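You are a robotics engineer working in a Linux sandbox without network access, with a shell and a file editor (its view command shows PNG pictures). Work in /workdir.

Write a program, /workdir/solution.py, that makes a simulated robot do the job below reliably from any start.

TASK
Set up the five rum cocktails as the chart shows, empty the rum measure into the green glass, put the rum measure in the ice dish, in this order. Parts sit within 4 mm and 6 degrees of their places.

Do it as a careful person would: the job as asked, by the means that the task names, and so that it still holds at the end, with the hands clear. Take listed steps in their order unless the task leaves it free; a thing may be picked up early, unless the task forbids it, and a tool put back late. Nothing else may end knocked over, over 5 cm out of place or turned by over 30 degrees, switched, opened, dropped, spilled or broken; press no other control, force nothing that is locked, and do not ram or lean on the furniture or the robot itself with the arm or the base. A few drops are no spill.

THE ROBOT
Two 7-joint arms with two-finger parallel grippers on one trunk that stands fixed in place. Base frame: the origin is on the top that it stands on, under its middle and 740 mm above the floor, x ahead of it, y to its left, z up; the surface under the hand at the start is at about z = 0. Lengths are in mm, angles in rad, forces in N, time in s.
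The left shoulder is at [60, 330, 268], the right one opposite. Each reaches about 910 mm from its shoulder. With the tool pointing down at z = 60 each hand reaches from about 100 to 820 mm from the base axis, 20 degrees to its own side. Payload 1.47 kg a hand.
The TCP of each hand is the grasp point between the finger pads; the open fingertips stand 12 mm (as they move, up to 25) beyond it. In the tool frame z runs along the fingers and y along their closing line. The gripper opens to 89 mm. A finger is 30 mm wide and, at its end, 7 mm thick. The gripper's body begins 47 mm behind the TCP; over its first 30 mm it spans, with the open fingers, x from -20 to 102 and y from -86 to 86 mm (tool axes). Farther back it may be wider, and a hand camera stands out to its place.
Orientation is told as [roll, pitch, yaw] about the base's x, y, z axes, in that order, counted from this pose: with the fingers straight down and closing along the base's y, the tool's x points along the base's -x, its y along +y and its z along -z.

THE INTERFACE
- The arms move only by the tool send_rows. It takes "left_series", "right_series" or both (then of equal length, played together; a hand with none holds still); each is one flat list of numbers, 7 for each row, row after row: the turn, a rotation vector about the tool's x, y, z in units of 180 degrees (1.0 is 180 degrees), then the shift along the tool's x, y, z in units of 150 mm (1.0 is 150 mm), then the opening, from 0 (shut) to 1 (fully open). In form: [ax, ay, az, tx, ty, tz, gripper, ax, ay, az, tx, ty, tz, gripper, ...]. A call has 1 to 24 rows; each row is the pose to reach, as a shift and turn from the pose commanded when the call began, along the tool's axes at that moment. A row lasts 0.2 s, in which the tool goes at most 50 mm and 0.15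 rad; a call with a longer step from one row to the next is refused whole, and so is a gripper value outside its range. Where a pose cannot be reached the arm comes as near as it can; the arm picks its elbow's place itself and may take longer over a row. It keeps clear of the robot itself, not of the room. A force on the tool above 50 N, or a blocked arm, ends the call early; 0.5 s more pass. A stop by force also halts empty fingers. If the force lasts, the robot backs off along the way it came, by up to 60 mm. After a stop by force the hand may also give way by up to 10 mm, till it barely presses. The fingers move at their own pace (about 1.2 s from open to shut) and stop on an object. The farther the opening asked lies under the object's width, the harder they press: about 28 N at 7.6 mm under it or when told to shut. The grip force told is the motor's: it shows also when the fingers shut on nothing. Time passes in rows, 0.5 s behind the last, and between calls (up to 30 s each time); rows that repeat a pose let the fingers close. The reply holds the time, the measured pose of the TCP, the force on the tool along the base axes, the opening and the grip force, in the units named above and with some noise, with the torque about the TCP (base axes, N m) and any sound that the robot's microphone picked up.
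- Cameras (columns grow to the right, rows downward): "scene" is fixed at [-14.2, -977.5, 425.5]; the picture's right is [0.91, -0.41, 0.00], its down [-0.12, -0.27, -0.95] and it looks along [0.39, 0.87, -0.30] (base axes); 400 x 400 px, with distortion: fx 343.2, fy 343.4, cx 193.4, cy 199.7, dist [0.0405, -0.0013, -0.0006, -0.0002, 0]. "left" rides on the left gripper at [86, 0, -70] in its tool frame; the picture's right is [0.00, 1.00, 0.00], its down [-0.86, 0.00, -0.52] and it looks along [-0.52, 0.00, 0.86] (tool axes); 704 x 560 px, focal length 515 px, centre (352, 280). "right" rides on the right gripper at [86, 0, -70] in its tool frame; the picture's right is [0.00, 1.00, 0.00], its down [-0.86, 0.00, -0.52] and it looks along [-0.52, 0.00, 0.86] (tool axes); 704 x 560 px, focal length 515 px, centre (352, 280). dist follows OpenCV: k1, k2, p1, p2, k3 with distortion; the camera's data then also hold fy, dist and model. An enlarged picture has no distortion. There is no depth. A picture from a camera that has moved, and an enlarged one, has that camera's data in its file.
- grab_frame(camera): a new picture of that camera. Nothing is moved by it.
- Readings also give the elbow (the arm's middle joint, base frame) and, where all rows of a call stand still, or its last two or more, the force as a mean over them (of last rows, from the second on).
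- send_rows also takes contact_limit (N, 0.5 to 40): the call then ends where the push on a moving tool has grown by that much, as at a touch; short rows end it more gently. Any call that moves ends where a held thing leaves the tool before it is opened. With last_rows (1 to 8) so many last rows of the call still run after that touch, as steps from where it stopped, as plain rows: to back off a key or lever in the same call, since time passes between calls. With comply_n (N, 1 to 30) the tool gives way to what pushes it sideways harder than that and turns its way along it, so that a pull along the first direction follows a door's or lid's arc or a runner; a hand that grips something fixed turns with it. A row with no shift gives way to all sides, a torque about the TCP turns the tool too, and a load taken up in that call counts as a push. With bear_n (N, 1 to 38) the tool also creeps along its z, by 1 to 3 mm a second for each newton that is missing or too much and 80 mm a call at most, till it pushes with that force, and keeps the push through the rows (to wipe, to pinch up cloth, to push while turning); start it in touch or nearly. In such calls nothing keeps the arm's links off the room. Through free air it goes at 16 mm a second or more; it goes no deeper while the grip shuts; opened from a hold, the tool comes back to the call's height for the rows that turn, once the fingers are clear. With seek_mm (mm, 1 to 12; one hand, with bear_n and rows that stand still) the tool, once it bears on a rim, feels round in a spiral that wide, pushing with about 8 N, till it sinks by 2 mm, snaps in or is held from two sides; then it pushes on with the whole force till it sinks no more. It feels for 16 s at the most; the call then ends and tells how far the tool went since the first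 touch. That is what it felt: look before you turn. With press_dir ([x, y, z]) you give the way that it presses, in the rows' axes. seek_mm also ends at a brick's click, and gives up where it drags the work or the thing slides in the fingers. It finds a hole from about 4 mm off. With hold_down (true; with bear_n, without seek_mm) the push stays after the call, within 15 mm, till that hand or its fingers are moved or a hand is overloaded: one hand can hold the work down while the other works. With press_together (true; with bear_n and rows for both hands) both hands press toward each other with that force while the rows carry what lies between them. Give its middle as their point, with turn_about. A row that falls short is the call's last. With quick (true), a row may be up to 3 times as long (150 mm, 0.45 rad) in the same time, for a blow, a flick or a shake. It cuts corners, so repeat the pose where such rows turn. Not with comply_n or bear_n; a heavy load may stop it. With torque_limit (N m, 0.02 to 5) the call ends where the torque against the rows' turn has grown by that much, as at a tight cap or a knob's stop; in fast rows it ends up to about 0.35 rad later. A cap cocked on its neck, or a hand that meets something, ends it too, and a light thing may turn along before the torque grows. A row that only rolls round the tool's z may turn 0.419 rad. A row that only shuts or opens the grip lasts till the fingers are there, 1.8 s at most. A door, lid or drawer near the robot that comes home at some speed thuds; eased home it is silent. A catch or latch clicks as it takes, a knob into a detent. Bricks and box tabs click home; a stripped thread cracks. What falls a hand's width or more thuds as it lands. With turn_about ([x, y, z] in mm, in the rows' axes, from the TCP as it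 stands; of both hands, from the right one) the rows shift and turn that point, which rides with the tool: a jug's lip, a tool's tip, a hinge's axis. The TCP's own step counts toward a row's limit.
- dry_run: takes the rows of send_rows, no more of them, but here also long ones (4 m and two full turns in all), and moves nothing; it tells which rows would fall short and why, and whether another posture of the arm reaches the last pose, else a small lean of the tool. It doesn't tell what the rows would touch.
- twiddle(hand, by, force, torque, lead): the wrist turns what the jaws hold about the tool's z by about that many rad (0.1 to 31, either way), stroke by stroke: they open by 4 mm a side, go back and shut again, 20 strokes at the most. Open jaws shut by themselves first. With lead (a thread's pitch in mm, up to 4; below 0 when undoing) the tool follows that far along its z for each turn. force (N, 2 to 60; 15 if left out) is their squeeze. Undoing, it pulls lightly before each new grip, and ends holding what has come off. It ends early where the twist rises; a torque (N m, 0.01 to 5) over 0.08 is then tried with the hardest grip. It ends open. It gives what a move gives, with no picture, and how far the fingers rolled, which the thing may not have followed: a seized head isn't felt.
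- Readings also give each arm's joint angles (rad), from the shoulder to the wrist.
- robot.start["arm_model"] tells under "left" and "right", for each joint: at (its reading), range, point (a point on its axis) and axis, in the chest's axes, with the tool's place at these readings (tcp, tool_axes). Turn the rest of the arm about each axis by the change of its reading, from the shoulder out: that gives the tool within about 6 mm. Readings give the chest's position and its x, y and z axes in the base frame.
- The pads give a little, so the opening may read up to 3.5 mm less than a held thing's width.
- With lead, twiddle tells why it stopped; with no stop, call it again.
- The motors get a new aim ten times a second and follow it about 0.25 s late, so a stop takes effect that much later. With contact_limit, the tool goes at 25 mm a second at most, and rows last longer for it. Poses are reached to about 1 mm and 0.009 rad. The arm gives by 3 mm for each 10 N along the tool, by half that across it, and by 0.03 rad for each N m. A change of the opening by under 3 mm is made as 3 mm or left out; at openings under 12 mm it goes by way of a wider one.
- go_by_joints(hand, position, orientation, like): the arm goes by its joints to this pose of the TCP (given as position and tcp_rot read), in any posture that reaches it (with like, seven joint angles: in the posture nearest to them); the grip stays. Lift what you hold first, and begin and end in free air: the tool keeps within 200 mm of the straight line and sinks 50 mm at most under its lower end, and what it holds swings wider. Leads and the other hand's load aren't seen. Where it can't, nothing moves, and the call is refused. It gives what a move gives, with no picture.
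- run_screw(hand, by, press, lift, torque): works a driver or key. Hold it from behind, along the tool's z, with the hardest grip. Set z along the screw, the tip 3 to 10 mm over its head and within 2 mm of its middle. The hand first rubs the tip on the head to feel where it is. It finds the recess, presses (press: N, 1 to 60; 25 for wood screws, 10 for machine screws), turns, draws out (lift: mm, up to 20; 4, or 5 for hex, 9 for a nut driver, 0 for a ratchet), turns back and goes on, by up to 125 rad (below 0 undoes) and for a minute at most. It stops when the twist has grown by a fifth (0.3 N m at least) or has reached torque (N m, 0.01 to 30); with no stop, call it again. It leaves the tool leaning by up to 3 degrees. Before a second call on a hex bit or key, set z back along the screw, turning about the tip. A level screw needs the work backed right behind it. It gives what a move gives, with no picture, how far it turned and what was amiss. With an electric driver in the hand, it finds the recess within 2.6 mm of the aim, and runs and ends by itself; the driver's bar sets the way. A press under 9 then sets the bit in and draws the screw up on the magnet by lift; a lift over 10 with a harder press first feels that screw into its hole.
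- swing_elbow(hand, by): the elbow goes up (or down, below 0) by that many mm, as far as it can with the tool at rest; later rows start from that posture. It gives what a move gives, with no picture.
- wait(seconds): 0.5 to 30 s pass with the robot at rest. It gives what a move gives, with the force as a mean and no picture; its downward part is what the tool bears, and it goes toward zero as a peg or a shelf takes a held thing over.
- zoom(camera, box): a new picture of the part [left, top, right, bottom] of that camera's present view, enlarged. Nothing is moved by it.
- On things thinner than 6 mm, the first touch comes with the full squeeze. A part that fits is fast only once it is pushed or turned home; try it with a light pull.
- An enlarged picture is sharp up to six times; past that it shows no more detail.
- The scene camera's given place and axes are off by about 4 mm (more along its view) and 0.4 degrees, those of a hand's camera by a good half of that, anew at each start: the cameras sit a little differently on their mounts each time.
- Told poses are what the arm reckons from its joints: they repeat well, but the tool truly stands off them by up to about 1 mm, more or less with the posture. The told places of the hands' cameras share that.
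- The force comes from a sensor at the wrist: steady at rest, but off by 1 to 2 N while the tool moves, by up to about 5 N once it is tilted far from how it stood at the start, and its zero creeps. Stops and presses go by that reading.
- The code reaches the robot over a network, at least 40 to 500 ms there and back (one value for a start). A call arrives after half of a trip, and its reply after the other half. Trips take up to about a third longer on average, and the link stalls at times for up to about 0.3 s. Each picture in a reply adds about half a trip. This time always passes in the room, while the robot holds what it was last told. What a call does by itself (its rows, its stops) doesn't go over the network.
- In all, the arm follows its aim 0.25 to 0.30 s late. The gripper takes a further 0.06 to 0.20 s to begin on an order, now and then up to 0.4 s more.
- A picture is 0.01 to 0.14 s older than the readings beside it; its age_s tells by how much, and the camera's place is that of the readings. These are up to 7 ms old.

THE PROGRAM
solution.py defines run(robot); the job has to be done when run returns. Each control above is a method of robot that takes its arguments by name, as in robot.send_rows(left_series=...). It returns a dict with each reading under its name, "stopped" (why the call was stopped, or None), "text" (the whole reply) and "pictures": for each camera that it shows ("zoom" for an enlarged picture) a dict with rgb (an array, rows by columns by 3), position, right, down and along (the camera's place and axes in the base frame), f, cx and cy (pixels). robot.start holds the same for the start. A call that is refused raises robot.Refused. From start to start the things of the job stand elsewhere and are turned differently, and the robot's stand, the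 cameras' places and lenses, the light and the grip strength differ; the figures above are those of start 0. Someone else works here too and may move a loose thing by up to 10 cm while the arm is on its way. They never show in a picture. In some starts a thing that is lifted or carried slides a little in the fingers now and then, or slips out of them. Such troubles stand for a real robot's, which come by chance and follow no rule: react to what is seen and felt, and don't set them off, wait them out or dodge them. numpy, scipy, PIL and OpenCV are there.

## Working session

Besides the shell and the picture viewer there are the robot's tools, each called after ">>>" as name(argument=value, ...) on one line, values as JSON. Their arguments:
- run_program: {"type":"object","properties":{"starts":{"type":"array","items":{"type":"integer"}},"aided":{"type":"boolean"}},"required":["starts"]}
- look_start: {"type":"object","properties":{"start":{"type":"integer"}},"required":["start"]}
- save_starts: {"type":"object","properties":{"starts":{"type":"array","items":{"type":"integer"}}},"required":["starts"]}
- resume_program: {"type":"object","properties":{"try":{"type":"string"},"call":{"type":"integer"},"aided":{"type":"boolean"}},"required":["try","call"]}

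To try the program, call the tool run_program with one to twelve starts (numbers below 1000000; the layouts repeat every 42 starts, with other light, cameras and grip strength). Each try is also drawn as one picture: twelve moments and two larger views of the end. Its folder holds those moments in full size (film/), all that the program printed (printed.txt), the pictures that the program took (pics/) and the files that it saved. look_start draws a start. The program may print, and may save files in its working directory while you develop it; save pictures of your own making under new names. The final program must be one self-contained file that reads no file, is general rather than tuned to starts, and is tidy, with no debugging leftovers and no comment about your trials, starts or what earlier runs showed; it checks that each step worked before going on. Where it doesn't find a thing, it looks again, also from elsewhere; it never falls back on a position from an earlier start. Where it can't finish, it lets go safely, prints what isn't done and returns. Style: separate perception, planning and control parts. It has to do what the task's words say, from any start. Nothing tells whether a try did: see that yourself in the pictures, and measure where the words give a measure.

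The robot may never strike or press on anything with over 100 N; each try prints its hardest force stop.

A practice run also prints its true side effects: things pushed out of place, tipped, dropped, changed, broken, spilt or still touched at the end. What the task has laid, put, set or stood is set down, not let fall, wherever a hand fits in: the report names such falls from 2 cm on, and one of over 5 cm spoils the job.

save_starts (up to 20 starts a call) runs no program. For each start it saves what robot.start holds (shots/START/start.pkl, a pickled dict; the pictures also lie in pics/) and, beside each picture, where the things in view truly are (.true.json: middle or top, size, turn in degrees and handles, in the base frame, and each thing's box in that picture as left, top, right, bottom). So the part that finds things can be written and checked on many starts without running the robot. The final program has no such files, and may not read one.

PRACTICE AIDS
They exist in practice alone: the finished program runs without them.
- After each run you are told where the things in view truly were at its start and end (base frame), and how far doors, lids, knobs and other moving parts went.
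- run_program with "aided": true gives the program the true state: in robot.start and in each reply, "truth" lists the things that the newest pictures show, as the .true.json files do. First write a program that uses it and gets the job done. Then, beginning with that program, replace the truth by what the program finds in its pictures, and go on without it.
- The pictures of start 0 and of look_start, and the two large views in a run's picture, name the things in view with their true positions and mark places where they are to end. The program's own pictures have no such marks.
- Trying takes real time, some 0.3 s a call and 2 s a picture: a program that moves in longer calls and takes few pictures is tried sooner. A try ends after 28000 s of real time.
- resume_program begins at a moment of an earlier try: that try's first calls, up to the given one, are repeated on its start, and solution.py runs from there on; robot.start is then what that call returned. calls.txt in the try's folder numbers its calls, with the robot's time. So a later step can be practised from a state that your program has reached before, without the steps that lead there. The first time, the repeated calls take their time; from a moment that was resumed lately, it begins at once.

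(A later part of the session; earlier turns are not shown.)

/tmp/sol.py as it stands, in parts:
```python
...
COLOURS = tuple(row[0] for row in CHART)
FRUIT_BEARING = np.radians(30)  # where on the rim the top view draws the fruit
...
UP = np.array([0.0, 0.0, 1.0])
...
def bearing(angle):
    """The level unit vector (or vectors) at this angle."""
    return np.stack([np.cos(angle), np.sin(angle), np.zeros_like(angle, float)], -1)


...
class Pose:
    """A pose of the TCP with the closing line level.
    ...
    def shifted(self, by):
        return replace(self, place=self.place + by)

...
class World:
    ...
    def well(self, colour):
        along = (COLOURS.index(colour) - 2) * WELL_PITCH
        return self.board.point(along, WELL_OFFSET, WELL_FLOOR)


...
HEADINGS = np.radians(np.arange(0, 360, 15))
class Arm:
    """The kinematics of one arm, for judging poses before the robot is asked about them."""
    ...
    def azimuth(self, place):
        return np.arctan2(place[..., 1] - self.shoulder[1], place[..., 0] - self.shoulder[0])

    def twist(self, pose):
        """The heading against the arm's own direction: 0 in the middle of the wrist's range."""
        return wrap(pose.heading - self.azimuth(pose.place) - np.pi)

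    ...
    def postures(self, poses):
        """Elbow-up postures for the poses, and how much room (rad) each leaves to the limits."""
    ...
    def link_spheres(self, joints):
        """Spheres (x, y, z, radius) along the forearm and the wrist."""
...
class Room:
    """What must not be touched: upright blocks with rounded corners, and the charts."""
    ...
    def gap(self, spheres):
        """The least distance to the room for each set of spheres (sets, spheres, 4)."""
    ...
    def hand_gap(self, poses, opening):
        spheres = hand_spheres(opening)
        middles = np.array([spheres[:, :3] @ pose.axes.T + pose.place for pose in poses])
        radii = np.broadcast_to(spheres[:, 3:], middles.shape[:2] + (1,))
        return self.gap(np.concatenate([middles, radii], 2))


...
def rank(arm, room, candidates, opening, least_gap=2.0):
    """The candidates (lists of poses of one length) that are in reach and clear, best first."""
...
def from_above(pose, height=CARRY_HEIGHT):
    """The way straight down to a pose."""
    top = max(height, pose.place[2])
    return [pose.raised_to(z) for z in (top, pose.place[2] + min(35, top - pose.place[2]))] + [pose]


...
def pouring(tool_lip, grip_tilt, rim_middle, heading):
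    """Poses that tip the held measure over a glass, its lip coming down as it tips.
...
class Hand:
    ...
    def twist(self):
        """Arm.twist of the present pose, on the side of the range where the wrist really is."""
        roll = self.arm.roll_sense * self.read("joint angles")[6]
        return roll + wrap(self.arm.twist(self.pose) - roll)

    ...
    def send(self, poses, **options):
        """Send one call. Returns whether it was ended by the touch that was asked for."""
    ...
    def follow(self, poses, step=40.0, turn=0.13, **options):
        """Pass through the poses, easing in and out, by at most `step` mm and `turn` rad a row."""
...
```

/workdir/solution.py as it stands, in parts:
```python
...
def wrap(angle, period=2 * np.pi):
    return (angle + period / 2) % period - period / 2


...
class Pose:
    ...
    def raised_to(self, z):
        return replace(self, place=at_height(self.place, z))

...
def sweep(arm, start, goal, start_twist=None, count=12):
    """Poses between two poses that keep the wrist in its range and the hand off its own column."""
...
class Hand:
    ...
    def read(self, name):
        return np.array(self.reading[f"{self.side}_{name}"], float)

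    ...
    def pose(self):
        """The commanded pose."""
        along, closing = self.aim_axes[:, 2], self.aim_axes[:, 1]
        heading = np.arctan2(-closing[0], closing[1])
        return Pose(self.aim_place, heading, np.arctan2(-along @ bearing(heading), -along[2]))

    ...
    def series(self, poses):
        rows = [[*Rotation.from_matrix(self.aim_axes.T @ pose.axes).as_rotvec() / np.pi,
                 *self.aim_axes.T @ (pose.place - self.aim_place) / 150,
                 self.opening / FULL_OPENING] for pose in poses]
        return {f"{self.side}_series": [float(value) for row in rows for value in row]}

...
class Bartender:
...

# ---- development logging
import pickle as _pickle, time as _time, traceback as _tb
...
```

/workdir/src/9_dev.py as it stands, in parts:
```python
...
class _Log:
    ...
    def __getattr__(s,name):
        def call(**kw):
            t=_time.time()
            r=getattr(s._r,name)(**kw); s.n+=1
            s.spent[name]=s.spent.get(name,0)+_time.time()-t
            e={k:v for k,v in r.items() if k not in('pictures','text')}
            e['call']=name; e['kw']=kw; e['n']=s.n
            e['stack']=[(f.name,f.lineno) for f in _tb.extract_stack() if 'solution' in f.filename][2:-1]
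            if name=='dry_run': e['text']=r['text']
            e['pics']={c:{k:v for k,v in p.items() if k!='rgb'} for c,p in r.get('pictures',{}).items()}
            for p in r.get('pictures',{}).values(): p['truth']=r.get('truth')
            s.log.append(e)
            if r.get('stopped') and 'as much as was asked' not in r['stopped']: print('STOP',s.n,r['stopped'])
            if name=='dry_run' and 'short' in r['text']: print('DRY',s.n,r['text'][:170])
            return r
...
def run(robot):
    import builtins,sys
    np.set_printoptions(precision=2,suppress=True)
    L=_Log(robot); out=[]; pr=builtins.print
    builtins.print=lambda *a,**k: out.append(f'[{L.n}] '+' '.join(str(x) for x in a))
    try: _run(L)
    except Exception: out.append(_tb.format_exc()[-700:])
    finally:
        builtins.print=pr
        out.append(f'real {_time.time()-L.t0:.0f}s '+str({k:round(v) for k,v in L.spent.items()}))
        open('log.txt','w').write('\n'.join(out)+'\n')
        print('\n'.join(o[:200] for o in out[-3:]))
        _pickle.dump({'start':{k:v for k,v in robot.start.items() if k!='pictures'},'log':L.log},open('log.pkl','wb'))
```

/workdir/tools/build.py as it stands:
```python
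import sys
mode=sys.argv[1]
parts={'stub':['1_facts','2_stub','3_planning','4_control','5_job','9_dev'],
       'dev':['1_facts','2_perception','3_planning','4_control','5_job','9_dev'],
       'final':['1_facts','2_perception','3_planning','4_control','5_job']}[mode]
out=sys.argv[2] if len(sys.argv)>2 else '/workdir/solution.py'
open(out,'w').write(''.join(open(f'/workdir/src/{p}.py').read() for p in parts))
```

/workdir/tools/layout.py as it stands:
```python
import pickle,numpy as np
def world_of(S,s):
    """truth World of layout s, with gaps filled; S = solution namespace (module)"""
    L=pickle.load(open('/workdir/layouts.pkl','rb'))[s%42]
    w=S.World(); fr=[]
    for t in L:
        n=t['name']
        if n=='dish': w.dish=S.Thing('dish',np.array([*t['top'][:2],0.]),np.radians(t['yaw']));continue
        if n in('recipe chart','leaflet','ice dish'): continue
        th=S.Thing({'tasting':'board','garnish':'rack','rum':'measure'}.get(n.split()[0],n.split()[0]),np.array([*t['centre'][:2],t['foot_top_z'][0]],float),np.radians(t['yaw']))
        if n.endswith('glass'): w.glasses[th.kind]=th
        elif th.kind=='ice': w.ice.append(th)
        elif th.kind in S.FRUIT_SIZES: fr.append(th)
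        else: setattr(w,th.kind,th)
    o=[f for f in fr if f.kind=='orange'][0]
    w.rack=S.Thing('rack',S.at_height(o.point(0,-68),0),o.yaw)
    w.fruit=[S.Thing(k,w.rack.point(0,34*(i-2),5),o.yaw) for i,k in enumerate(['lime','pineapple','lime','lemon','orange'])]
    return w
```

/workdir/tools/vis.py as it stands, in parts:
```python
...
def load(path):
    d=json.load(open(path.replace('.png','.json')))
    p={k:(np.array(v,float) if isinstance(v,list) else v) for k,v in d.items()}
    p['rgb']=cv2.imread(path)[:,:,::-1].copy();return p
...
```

```bash
cd /workdir && cat > /tmp/chk2.py <<'E'
import sys;sys.path[:0]=['/tmp','/workdir/tools']
import sol as S,pickle,numpy as np,time
from sol import *
from layout import world_of
np.set_printoptions(precision=2,suppress=True,linewidth=200)
s=0
w=world_of(S,s)
st=pickle.load(open(f'/workdir/shots/{s}/start.pkl','rb'))
arms=[Arm(st['arm_model'][k],np.array(st['chest position'])) for k in('left','right')]
for c in COLOURS: w.glasses[c].foot=w.well(c)
w.ice=[];w.fruit=[]
m=w.measure;room=Room(w,[m]);g=w.glasses['green']
a=arms[0]
for t in(0.95,0.75,-0.5):
    up=Pose(np.zeros(3),0.,t).axes;lip=up.T@[-np.sign(t)*21.5,0,16]
    for p in(m.foot,w.dish.foot+4*UP): 
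        r=rank(a,room,[from_above(Pose(p+40*UP,h,t)) for h in HEADINGS],66);print(t,len(r),r and r[0].merit)
    for h in HEADINGS[::2]:
        P=pouring(lip,t,g.foot+82*UP,h)
        j,sl=a.postures(P)
        print(round(np.degrees(h)),'tw %.2f'%a.twist(P[0]),sl,room.hand_gap(P,42).round(),room.gap(a.link_spheres(j)).min().round())
E
python3 /tmp/chk2.py
```

```text
0.95 14 1.4115870662938566
0.95 12 0.4938483809169515
0 tw -1.83 [0.73 0.78 0.88 1.06 1.27 1.23 1.23 1.27] [27. 19. 11.  6.  7.  9. 12. 15.] -41.0
30 tw -1.31 [0.78 0.96 1.14 1.16 1.24 1.36 1.45 1.32] [ 27.  19.  11.   6.   7.   9. -23. -37.] -45.0
60 tw -0.76 [0.76 0.82 0.87 1.   1.21 1.48 1.36 0.8 ] [ 27.  19.  11.   6.   7.   9. -39. -77.] -70.0
90 tw -0.20 [-0.19  0.77  0.7   0.92  1.2   1.55  1.21 -1.  ] [27. 19. 11.  6.  7.  9.  3.  5.] -25.0
120 tw 0.37 [ 0.11  0.74  0.74  0.93  1.2   1.54  1.24 -1.  ] [-10.  18.  11.   6.   7.   9.  12.  15.] -16.0
150 tw 0.92 [0.78 0.9  0.94 1.04 1.22 1.45 1.4  1.05] [13. 19. 11.  6.  7.  9. 12. 15.] -52.0
180 tw 1.46 [0.77 0.91 1.12 1.22 1.25 1.32 1.43 1.41] [ 8. 11. 11.  6.  7.  9. 12. 15.] -59.0
210 tw 1.98 [0.72 0.72 0.78 0.93 1.18 1.2  1.16 1.17] [-42. -36. -37.  -4.   7.   9.  12.  15.] -60.0
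240 tw 2.48 [-1.    0.5   0.44  0.49  0.65  0.98  0.99  0.92] [-74. -71. -51. -13.   7.   9.  12.  -4.] -79.0
270 tw 2.97 [-1.   -1.    0.06  0.06  0.11  0.23  0.88  0.51] [-5. -3.  0.  6.  7.  9. 12. -4.] -30.0
300 tw -2.83 [-1.   -1.    0.17  0.19  0.26  0.47  0.92  0.83] [27. 19. 11.  6.  7.  9. 12. 15.] 54.0
330 tw -2.34 [-1.    0.56  0.54  0.62  0.81  1.12  1.03  0.96] [27. 19. 11.  6.  7.  9. 12. 15.] -7.0
0.75 16 1.6254604409622073
0.75 13 0.6709774613977368
0 tw -1.83 [0.77 0.86 1.01 1.26 1.23 1.23 1.25 1.22] [27. 20.  9.  7.  9. 12. 15. 19.] -48.0
30 tw -1.31 [0.93 1.14 1.15 1.21 1.32 1.46 1.38 1.19] [ 27.  19.   9.   7.   9. -11. -37. -33.] -57.0
60 tw -0.76 [ 0.82  0.86  0.96  1.15  1.4   1.43  1.13 -1.  ] [ 27.  18.   8.   4.   8. -21. -68. -68.] -79.0
90 tw -0.20 [-0.07  0.67  0.86  1.12  1.44  1.35  0.64 -1.  ] [27. 18.  8.  4.  8.  9.  0.  0.] -36.0
120 tw 0.37 [ 0.74  0.72  0.88  1.13  1.43  1.37  0.79 -1.  ] [11. 19.  9.  7.  9. 12. 15. 19.] 39.0
150 tw 0.92 [0.89 0.93 1.01 1.17 1.38 1.46 1.24 0.66] [27. 20.  9.  7.  9. 12. 15. 19.] -27.0
180 tw 1.46 [0.88 1.07 1.22 1.23 1.3  1.39 1.48 1.29] [10. 14.  9.  7.  9. 12. 15. 19.] -60.0
210 tw 1.98 [0.72 0.77 0.89 1.11 1.21 1.17 1.16 1.18] [-38. -38. -14.   7.   9.  12.  15.  19.] -54.0
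240 tw 2.48 [-1.    0.44  0.47  0.6   0.87  1.01  0.96  0.88] [-72. -54. -25.   7.   9.  12.   6. -23.] -76.0
270 tw 2.97 [-1.    0.06  0.06  0.09  0.18  0.57  0.81 -0.92] [ -3.  -0.   7.   7.   9.  12.   6. -23.] -17.0
300 tw -2.83 [-1.    0.18  0.18  0.24  0.4   0.94  0.97  0.6 ] [27. 20.  9.  7.  9. 12. 15. 17.] 28.0
330 tw -2.34 [0.59 0.54 0.59 0.75 1.05 1.05 1.   0.94] [27. 20.  9.  7.  9. 12. 15. 19.] -33.0
-0.5 18 1.9294106223598653
-0.5 17 1.2657043945211524
0 tw -1.68 [1.26 1.23 1.23 1.08 0.88 0.76 0.69 0.67] [14. 19.  9. 11. 14. 16. 19. 23.] -31.0
30 tw -1.16 [1.39 1.47 1.32 1.22 1.17 0.91 0.7  0.53] [-32. -11.  -7.   5.  14.  16.  19.  23.] -20.0
60 tw -0.66 [1.11 1.46 1.39 1.16 1.03 0.98 0.6  0.33] [-54. -46. -33. -11.  14.  16.  19.  23.] -50.0
90 tw -0.17 [ 0.67  1.39  1.43  1.12  0.91  0.81 -0.93 -0.89] [-0.  9.  9. 11. 14. 16. 19. 23.] -9.0
120 tw 0.31 [ 0.79  1.4   1.42  1.13  0.95  0.91  0.38 -0.86] [29. 19.  9. 11. 14. 16. 19.  3.] -24.0
150 tw 0.81 [1.24 1.5  1.37 1.17 1.06 0.98 0.65 0.39] [30. 19.  9. 11. 14. 16. 19. 21.] -59.0
180 tw 1.31 [1.53 1.4  1.29 1.24 1.11 0.87 0.7  0.58] [30. 19.  9. 11. 14. 16. 19. 23.] -52.0
210 tw 1.83 [1.15 1.16 1.2  0.95 0.79 0.7  0.67 0.7 ] [ 28.  18.   9.  11.  -5. -35. -36. -32.] -51.0
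240 tw 2.38 [ 0.86  0.94  0.66  0.51  0.44  0.45  0.49 -1.  ] [ 28.  15.   5.   5. -15. -61. -76. -72.] -81.0
270 tw 2.94 [ 0.56  0.21  0.11  0.07  0.06  0.07 -1.   -1.  ] [28. 15.  5.  5. 11. -0.  5. -2.] -51.0
300 tw -2.78 [ 0.72  0.44  0.27  0.2   0.17  0.2  -1.   -1.  ] [28. 18.  9. 11. 14. 16. 19. 23.] 39.0
330 tw -2.22 [ 0.93  1.01  0.82  0.64  0.55  0.53  0.6  -1.  ] [30. 19.  9. 11. 14. 16. 19. 23.] -4.0
```

```bash
cd /workdir && cat > /tmp/chk3.py <<'E'
import sys;sys.path[:0]=['/tmp','/workdir/tools']
import sol as S,pickle,numpy as np,time
from sol import *
from layout import world_of
np.set_printoptions(precision=2,suppress=True,linewidth=200)
def detail(a,room,P,op):
    j,sl=a.postures(P); hg=room.hand_gap(P,op); lg=room.gap(a.link_spheres(j))
    return ' '.join(f'(tw{a.twist(p):.1f} s{s:.2f} h{h:.0f} l{l:.0f})' for p,s,h,l in zip(P,sl,hg,lg))
for s,what in((2,'ice'),(8,'ice'),(18,'ice'),(3,'fruit'),(24,'fruit'),(7,'fruit'),(0,'fruit')):
    w=world_of(S,s)
    st=pickle.load(open(f'/workdir/shots/{s}/start.pkl','rb'))
    arms=[Arm(st['arm_model'][k],np.array(st['chest position'])) for k in('left','right')]
    for c in COLOURS: w.glasses[c].foot=w.well(c)
    g=w.glasses['green'];Q=np.arange(4)*np.pi/2
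    print('==',s,what,g.foot,np.degrees(w.board.yaw))
    if what=='ice':
        for b in w.ice: print('pick',b.foot,detail(arms[0],Room(w,[b]),[Pose(b.foot+48*UP,b.yaw+q) for q in Q],46))
        print('put',detail(arms[0],Room(w,[g]),[Pose(g.foot+108*UP,w.board.yaw+q) for q in Q],46))
    else:
        f=w.fruit[0];o=w.board.yaw+FRUIT_BEARING;seat=g.foot+27.9*bearing(o)+58*UP
        for a in arms:
            print('pick',f.foot,detail(a,Room(w,[f]),[Pose(f.foot+52*UP,f.yaw+q) for q in Q[::2]],18))
            print('put',detail(a,Room(w,[g]),[Pose(seat+52*UP,o+q) for q in Q[::2]],18))
E
python3 /tmp/chk3.py
```

```text
== 2 ice [309.21 139.76  13.  ] -91.0
pick [170. 395.   4.] (tw1.1 s-0.30 h10 l-89) (tw2.7 s-0.30 h-12 l-89) (tw-2.0 s-0.30 h10 l-89) (tw-0.4 s-0.30 h11 l-89)
pick [185. 337.   4.] (tw1.7 s-0.31 h4 l-87) (tw-3.0 s-0.31 h-31 l-87) (tw-1.4 s-0.31 h4 l-87) (tw0.2 s-0.31 h10 l-87)
pick [228. 410.   4.] (tw1.5 s-0.07 h10 l-43) (tw3.0 s-0.07 h15 l-43) (tw-1.7 s-0.07 h10 l-43) (tw-0.1 s-0.07 h15 l-43)
put (tw2.2 s0.42 h52 l78) (tw-2.5 s0.42 h32 l78) (tw-0.9 s0.42 h52 l78) (tw0.6 s0.42 h32 l78)
== 8 ice [237.33 238.17  13.  ] -97.0
pick [192. 402.   4.] (tw2.8 s-0.20 h2 l-61) (tw-1.9 s-0.20 h10 l-61) (tw-0.4 s-0.20 h10 l-61) (tw1.2 s-0.20 h10 l-61)
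pick [249. 420.   4.] (tw3.0 s0.01 h15 l-20) (tw-1.8 s0.01 h10 l-20) (tw-0.2 s0.01 h15 l-20) (tw1.4 s0.01 h10 l-20)
pick [174. 459.   4.] (tw2.7 s-0.12 h10 l-48) (tw-2.0 s-0.12 h15 l-48) (tw-0.5 s-0.12 h10 l-48) (tw1.1 s-0.12 h15 l-48)
put (tw1.9 s0.08 h52 l5) (tw-2.8 s0.08 h32 l5) (tw-1.2 s0.08 h52 l5) (tw0.4 s0.08 h32 l5)
== 18 ice [186.51 -64.54  13.  ] 82.0
pick [191. 472.   4.] (tw-2.1 s-0.04 h10 l-37) (tw-0.5 s-0.04 h11 l-37) (tw1.0 s-0.04 h10 l-37) (tw2.6 s-0.04 h11 l-37)
pick [166. 527.   4.] (tw-2.2 s0.06 h15 l-5) (tw-0.7 s0.06 h11 l-5) (tw0.9 s0.06 h15 l-5) (tw2.5 s0.06 h11 l-5)
pick [137. 447.   4.] (tw-2.0 s-0.24 h9 l-72) (tw-0.5 s-0.24 h15 l-72) (tw1.1 s-0.24 h9 l-72) (tw2.7 s-0.24 h1 l-72)
put (tw-0.4 s0.76 h52 l92) (tw1.1 s0.76 h32 l92) (tw2.7 s0.36 h52 l92) (tw-2.0 s0.76 h32 l92)
== 3 fruit [179.97 215.84  13.  ] -75.0
pick [ 221.52 -321.85    5.  ] (tw3.0 s0.07 h8 l52) (tw-0.2 s1.17 h8 l52)
put (tw3.1 s-0.07 h20 l5) (tw-0.0 s0.07 h20 l5)
pick [ 221.52 -321.85    5.  ] (tw1.6 s-0.15 h8 l-51) (tw-1.5 s-0.15 h8 l-51)
put (tw1.0 s1.27 h20 l83) (tw-2.1 s0.96 h20 l83)
== 24 fruit [199.35 201.38  13.  ] -87.0
pick [ 227.33 -357.49    5.  ] (tw3.0 s0.08 h9 l49) (tw-0.2 s0.90 h9 l49)
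put (tw2.9 s0.13 h20 l15) (tw-0.2 s0.14 h20 l15)
pick [ 227.33 -357.49    5.  ] (tw1.8 s-0.12 h9 l-46) (tw-1.3 s-0.12 h9 l-46)
put (tw0.9 s1.21 h20 l92) (tw-2.3 s0.78 h20 l92)
== 7 fruit [313. 104.  13.] -90.0
pick [ 160.74 -468.48    5.  ] (tw-2.8 s-1.00 h8 l-24) (tw0.3 s-1.00 h8 l-24)
put (tw2.8 s0.21 h20 l114) (tw-0.3 s0.59 h20 l114)
pick [ 160.74 -468.48    5.  ] (tw2.9 s-0.11 h8 l-46) (tw-0.2 s-0.11 h8 l-46)
put (tw1.1 s1.04 h20 l164) (tw-2.0 s1.01 h20 l164)
== 0 fruit [ 159.79 -201.62   13.  ] 75.0
pick [ 221.5  -362.05    5.  ] (tw2.7 s0.33 h8 l43) (tw-0.4 s0.86 h8 l43)
put (tw0.1 s1.14 h20 l53) (tw-3.1 s-0.01 h20 l53)
pick [ 221.5  -362.05    5.  ] (tw1.6 s-0.14 h8 l-49) (tw-1.6 s-0.14 h8 l-49)
put (tw-2.3 s0.04 h20 l0) (tw0.8 s0.04 h20 l0)
```

```bash
cd /workdir && cat > tools/exp.py <<'E'
"""python3 tools/exp.py BODYFILE [mode]: build solution.py with run() replaced by BODYFILE; all prints shown"""
import sys,subprocess
subprocess.run(['python3','/workdir/tools/build.py',sys.argv[2] if len(sys.argv)>2 else 'stub'])
s=open('/workdir/solution.py').read()
k=s.index('# ---- development logging')
tail=s[k:].replace("if name=='dry_run' and 'short' in r['text']: print('DRY',s.n,r['text'][:170])","pass").replace("out[-3:]","out[-40:]").replace("o[:200]","o[:400]")
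open('/workdir/solution.py','w').write(s[:k]+open(sys.argv[1]).read()+'\n'+tail)
E
cat > /tmp/body.py <<'E'
def run(robot):
    import re
    B=Bartender(robot); L,R=B.hands
    def gbj(h,p,head,like):
        try:
            h.reading=robot.go_by_joints(hand=h.side,position=[float(v) for v in p],orientation=[0.,0.,float(wrap(head))],like=like)
            h.aim_place,h.aim_axes=h.place,h.axes
            print(h.side,h.reading['time'],h.place,h.read('joint angles'),h.read('elbow'),h.reading['stopped'])
        except robot.Refused as e: print('refused',e)
    def probe(h,az,tw,show=False):
        sh=h.arm.shoulder*[1,1,0]
        goal=Pose(sh+300*bearing(az)+190*UP,az+np.pi+tw)
        way=sweep(h.arm,h.pose,goal,h.twist,6)+[goal.raised_to(48)]
        rs=list(range(240,100,-10))
        way+=[Pose(sh+r*bearing(az)+48*UP,az+np.pi+tw) for r in rs]
        t=robot.dry_run(**h.series(way))['text']
        if show: print(t[-600:])
        m=re.search(r'row (\d+)',t)
        return ([999]*7+rs)[int(m.group(1))-1] if m else 0
    gbj(R,[160,-700,340],1.8,[1.3,-.2,0,1.9,0,1.4,0])
    gbj(L,[380,330,200],np.pi,[0,-.2,0,1.9,0,1.4,0])
    print([probe(L,az,tw,az==0 and tw==0) for az in(0,0.6,-0.6) for tw in(0,1.5,-1.5)])
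    gbj(L,[330,330,160],np.pi+1.5,[0,-.2,0,2.3,3.0,-0.8,1.5])
    print([probe(L,az,tw,az==0 and tw==0) for az in(0,0.6,-0.6) for tw in(0,1.5,-1.5)])
    gbj(L,[200,390,160],np.pi+1.5,[0,-.2,0,2.6,3.0,-0.5,1.5])
    robot.grab_frame(camera='scene')
    print(robot.dry_run(**L.series([L.pose.raised_to(100),L.pose.raised_to(48)]))['text'][:300])
    gbj(L,[170,395,160],np.pi+1.5,[0,-.2,0,2.6,3.0,-0.5,1.5])
    print(robot.dry_run(**L.series([L.pose.raised_to(100),L.pose.raised_to(48)]))['text'][:300])
E
python3 tools/exp.py /tmp/body.py
```

```text
(no output)
```

>>> run_program(starts=[0], aided=true)

```text
start 0: the program ran to its end; ended at 27 s after 26 calls; force stops 0; side effects: none; picture: runs/015_start0/film.png
truly, at the start (base frame, mm): tasting board middle [219.0, -27.0, 11.0], turned 75.0 degrees; green glass middle [454.0, -157.0, 41.0], turned 34.0 degrees; ice block middle [280.0, 376.0, 20.0], turned -34.0 degrees; lime wheel middle [288.0, -374.0, 27.0], turned -101.0 degrees; blue glass middle [505.0, 218.0, 41.0], turned -179.0 degrees; ice block middle [334.0, 351.0, 20.0], turned -27.0 degrees; lime wheel middle [221.0, -361.0, 27.0], turned -101.0 degrees; orange glass middle [448.0, -40.0, 41.0], turned -144.0 degrees; ice block middle [305.0, 431.0, 20.0], turned -20.0 degrees; orange wheel middle [355.0, -388.0, 33.0], turned -101.0 degrees; yellow glass middle [421.0, -493.0, 41.0], turned -10.0 degrees; pineapple wedge middle [255.0, -368.0, 27.0], turned -101.0 degrees; red glass middle [388.0, 103.0, 41.0], turned -96.0 degrees; lemon wheel middle [321.0, -381.0, 30.0], turned -101.0 degrees; rum measure middle [416.0, 219.0, 28.0], turned -91.0 degrees; dish top [320.0, 391.0, 4.0], turned -25.0 degrees
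truly, at the end (base frame, mm): tasting board middle [219.0, -27.0, 11.0], turned 75.0 degrees; green glass middle [454.0, -157.0, 41.0], turned 34.0 degrees; ice block middle [280.0, 376.0, 20.0], turned -34.0 degrees; lime wheel middle [288.0, -374.0, 27.0], turned -101.0 degrees; blue glass middle [505.0, 218.0, 41.0], turned -179.0 degrees; ice block middle [334.0, 351.0, 20.0], turned -27.0 degrees; lime wheel middle [221.0, -361.0, 27.0], turned -101.0 degrees; orange glass middle [448.0, -40.0, 41.0], turned -144.0 degrees; ice block middle [305.0, 431.0, 20.0], turned -20.0 degrees; orange wheel middle [355.0, -388.0, 33.0], turned -101.0 degrees; yellow glass middle [421.0, -493.0, 41.0], turned -10.0 degrees; pineapple wedge middle [255.0, -368.0, 27.0], turned -101.0 degrees; red glass middle [388.0, 103.0, 41.0], turned -96.0 degrees; lemon wheel middle [321.0, -381.0, 30.0], turned -101.0 degrees; rum measure middle [416.0, 219.0, 28.0], turned -91.0 degrees; dish top [320.0, 391.0, 4.0], turned -25.0 degrees
[1] right 4.6 [ 159.2 -700.   340.3] [ 0.43 -1.13 -0.92  1.96 -0.88  1.92  0.86] [-152.1 -472.   421.1] None
[2] left 8.2 [380.2 330.  200.1] [-0.62 -0.58  0.56  2.57  0.33  1.1  -0.29] [-25.  235.8 538. ] None
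[3] left hand would fall short: row 14, 16, 17, 18, 19, 20, 21 (row 14: the arm would meet the robot's body; short by 10.0 mm and 0.0 rad; no clear posture reaches the last pose from here; it does with the tool turned by [0.0, 0.262, 0.0] rad about the base axes)
[11] [180, 180, 160, 170, 180, 160, 180, 180, 170]
[12] left 14.8 [330.1 329.8 160.1] [-1.02 -1.05  0.93  2.74  0.8   1.32  0.81] [-30.2 103.9 440.1] None
[13] left hand would fall short: row 14, 16, 17, 18, 19, 20, 21 (row 14: the arm would meet the robot's body; short by 10.0 mm and 0.0 rad; no clear posture reaches the last pose from here; it does with the tool turned by [0.0, 0.262, 0.0] rad about the base axes)
[21] [180, 180, 170, 170, 180, 160, 180, 160, 999]
[22] left 23.5 [199.6 390.2 159.8] [ 1.28 -1.28 -0.84  2.86  2.34 -1.48 -0.57] [ 20.9 601.  385. ] None
[24] every row is in reach
[25] left 26.1 [169.8 395.2 160. ] [ 1.13 -1.31 -0.74  2.92  2.42 -1.47 -0.66] [-24.2 592.2 381.1] None
[26] left hand would fall short: row 1, 2 (row 1: the arm would meet the robot's body; short by 18.0 mm and 0.0 rad; no clear posture reaches the last pose from here; it does with the tool turned by [0.035, 0.524, 0.0] rad about the base axes)
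real 24s {'go_by_joints': 10, 'dry_run': 13, 'grab_frame': 1}
```

```bash
cd /workdir
python3 - <<'E'
import pickle
d=pickle.load(open('/workdir/runs/012_start0/log.pkl','rb'))
for e in d['log'][-32:]:
    g=[t for t in e.get('truth',[]) if t['name']=='green glass']
    print(e['n'],e['call'],e.get('time'),len(e.get('truth',[])),g and (g[0]['centre'],g[0]['tilt']))
print(d['log'][-1].keys())
E
```

```text
33 send_rows 56.5 16 ([454.0, -157.0, 41.0], 0)
34 send_rows 59.7 16 ([454.0, -157.0, 41.0], 0)
35 send_rows 61.1 16 ([454.0, -157.0, 41.0], 0)
36 send_rows 62.4 16 ([454.0, -157.0, 41.0], 0)
37 send_rows 63.8 16 ([454.0, -157.0, 41.0], 0)
38 send_rows 65.2 16 ([454.0, -157.0, 41.0], 0)
39 send_rows 67.5 16 ([454.0, -157.0, 41.0], 0)
40 send_rows 69.5 16 ([453.0, -157.0, 170.0], 0)
41 grab_frame None 16 ([454.0, -157.0, 169.0], 0)
42 dry_run None 16 ([454.0, -157.0, 169.0], 0)
43 dry_run None 16 ([454.0, -157.0, 169.0], 0)
44 dry_run None 16 ([454.0, -157.0, 169.0], 0)
45 dry_run None 16 ([454.0, -157.0, 169.0], 0)
46 dry_run None 16 ([454.0, -157.0, 169.0], 0)
47 dry_run None 16 ([454.0, -157.0, 169.0], 0)
48 dry_run None 16 ([454.0, -157.0, 169.0], 0)
49 dry_run None 16 ([454.0, -157.0, 169.0], 0)
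50 dry_run None 16 ([454.0, -157.0, 169.0], 0)
51 send_rows 77.2 16 ([159.0, -201.0, 169.0], 0)
52 send_rows 78.8 16 ([160.0, -202.0, 109.0], 0)
53 grab_frame None 16 ([160.0, -202.0, 110.0], 0)
54 send_rows 81.3 16 ([159.0, -201.0, 67.0], 0)
55 send_rows 82.7 16 ([160.0, -202.0, 67.0], 0)
56 send_rows 84.1 16 ([160.0, -201.0, 67.0], 0)
57 send_rows 85.6 16 ([160.0, -202.0, 67.0], 0)
58 send_rows 87.0 16 ([160.0, -202.0, 67.0], 0)
59 grab_frame None 16 ([160.0, -202.0, 67.0], 0)
60 send_rows 90.3 16 ([159.0, -203.0, 54.0], 0)
61 send_rows 91.7 16 ([159.0, -203.0, 54.0], 0)
62 send_rows 93.6 16 ([159.0, -203.0, 54.0], 0)
63 grab_frame None 16 ([159.0, -203.0, 54.0], 0)
64 send_rows 95.7 16 ([159.0, -203.0, 54.0], 0)
dict_keys(['stopped', 'time', 'left_position', 'left_tcp_rot', 'left_contact_force', 'left_moment', 'left_width', 'left_finger_force', 'left_joint angles', 'left_elbow', 'left hand out of reach, approached as far as the arm can', 'right_position', 'right_tcp_rot', 'right_contact_force', 'right_moment', 'right_width', 'right_finger_force', 'right_joint angles', 'right_elbow', "left joints allow a turn about the tool's z of", 'chest position', 'chest axes', 'truth', 'call', 'kw', 'n', 'stack', 'pics'])
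```

```bash
cd /workdir && cat > /tmp/body.py <<'E'
def run(robot):
    B=Bartender(robot); L,R=B.hands
    R.reading=robot.go_by_joints(hand='right',position=[160.,-700.,340.],orientation=[0.,0.,1.8],like=[1.3,-.2,0,1.9,0,1.4,0])
    base=Pose(np.array([250.,-100,200]),2.0)
    L.follow(sweep(L.arm,L.pose,base,L.twist))
    az=L.arm.azimuth(base.place); rad=bearing(az); tan=bearing(az+np.pi/2)
    for name,off in(('diag4',4*(rad+tan+UP)),('up8',8*UP),('diag8',8*(rad+tan+UP))):
        E=[]
        for k in range(12):
            goal=base.shifted(tan*0.2*k+rad*0.13*k)
            L.send([goal.shifted(off)]*2+[goal]*3)
            e=L.place-goal.place; E.append((e@tan,e@rad,e[2]))
        print(name,'tan',np.array(E)[:,0].round(1).tolist());print('   rad',np.array(E)[:,1].round(1).tolist());print('   z',np.array(E)[:,2].round(1).tolist())
    E=[]
    for k in range(12):
        goal=base.shifted(tan*0.2*k+rad*0.13*k)
        L.send([goal]*3)
        e=L.place-goal.place; E.append((e@tan,e@rad,e[2]))
    print('creep tan',np.array(E)[:,0].round(1).tolist());print('   rad',np.array(E)[:,1].round(1).tolist())
E
python3 tools/exp.py /tmp/body.py
```

```text
(no output)
```

>>> run_program(starts=[0], aided=true)

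```text
start 0: the program ran to its end; ended at 100 s after 50 calls; force stops 0; side effects: none; picture: runs/016_start0/film.png
truly, at the start (base frame, mm): tasting board middle [219.0, -27.0, 11.0], turned 75.0 degrees; green glass middle [454.0, -157.0, 41.0], turned 34.0 degrees; ice block middle [280.0, 376.0, 20.0], turned -34.0 degrees; lime wheel middle [288.0, -374.0, 27.0], turned -101.0 degrees; blue glass middle [505.0, 218.0, 41.0], turned -179.0 degrees; ice block middle [334.0, 351.0, 20.0], turned -27.0 degrees; lime wheel middle [221.0, -361.0, 27.0], turned -101.0 degrees; orange glass middle [448.0, -40.0, 41.0], turned -144.0 degrees; ice block middle [305.0, 431.0, 20.0], turned -20.0 degrees; orange wheel middle [355.0, -388.0, 33.0], turned -101.0 degrees; yellow glass middle [421.0, -493.0, 41.0], turned -10.0 degrees; pineapple wedge middle [255.0, -368.0, 27.0], turned -101.0 degrees; red glass middle [388.0, 103.0, 41.0], turned -96.0 degrees; lemon wheel middle [321.0, -381.0, 30.0], turned -101.0 degrees; rum measure middle [416.0, 219.0, 28.0], turned -91.0 degrees; dish top [320.0, 391.0, 4.0], turned -25.0 degrees
truly, at the end (base frame, mm): tasting board middle [219.0, -27.0, 11.0], turned 75.0 degrees; green glass middle [454.0, -157.0, 41.0], turned 34.0 degrees; ice block middle [280.0, 376.0, 20.0], turned -34.0 degrees; lime wheel middle [288.0, -374.0, 27.0], turned -101.0 degrees; blue glass middle [505.0, 218.0, 41.0], turned -179.0 degrees; ice block middle [334.0, 351.0, 20.0], turned -27.0 degrees; lime wheel middle [221.0, -361.0, 27.0], turned -101.0 degrees; orange glass middle [448.0, -40.0, 41.0], turned -144.0 degrees; ice block middle [305.0, 431.0, 20.0], turned -20.0 degrees; orange wheel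 middle [355.0, -388.0, 33.0], turned -101.0 degrees; yellow glass middle [421.0, -493.0, 41.0], turned -10.0 degrees; pineapple wedge middle [255.0, -368.0, 27.0], turned -101.0 degrees; red glass middle [388.0, 103.0, 41.0], turned -96.0 degrees; lemon wheel middle [321.0, -381.0, 30.0], turned -101.0 degrees; rum measure middle [416.0, 219.0, 28.0], turned -91.0 degrees; dish top [320.0, 391.0, 4.0], turned -25.0 degrees
[14] diag4 tan [-0.0, -0.5, -0.3, -0.1, -0.1, 0.4, 0.5, 0.6, 0.5, 0.4, 0.2, -0.4]
[14]    rad [-0.7, -0.0, 0.2, 0.3, 0.0, -0.5, -0.6, -0.4, -0.6, -0.3, -0.3, -0.4]
[14]    z [-0.3, 0.4, 0.3, 0.3, 0.0, 0.2, 0.4, 0.0, -0.1, 0.1, 0.1, 0.2]
[26] up8 tan [0.4, 0.2, -0.1, -0.0, -0.2, -0.6, -0.2, -0.2, -0.2, 0.1, -0.1, 0.1]
[26]    rad [-0.4, -0.5, -0.5, -0.5, -0.6, -0.9, -0.4, -0.6, -1.0, -0.2, -0.9, -0.6]
[26]    z [0.3, 0.0, 0.3, 0.0, -0.2, -0.2, 0.3, 0.2, 0.0, 0.3, 0.0, 0.2]
[38] diag8 tan [0.2, 0.6, 0.5, 0.3, -0.0, 0.0, -0.1, 0.5, 0.1, -0.1, 0.3, 0.1]
[38]    rad [-0.6, -0.3, -1.0, -0.7, -1.0, -0.7, -1.0, -0.7, -1.0, -1.2, -1.7, -1.5]
[38]    z [0.0, 0.0, 0.3, 0.0, 0.1, 0.3, 0.2, 0.2, 0.2, 0.2, 0.1, -0.3]
[50] creep tan [0.3, 0.2, 0.0, -0.3, -0.5, 0.3, 0.1, -0.1, -0.3, -0.5, 0.0, -0.2]
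[50]    rad [-0.7, -0.8, -1.0, -1.1, -1.3, -1.5, -1.6, -1.7, -1.9, -2.0, -1.4, -1.5]
real 58s {'go_by_joints': 3, 'send_rows': 55}
```

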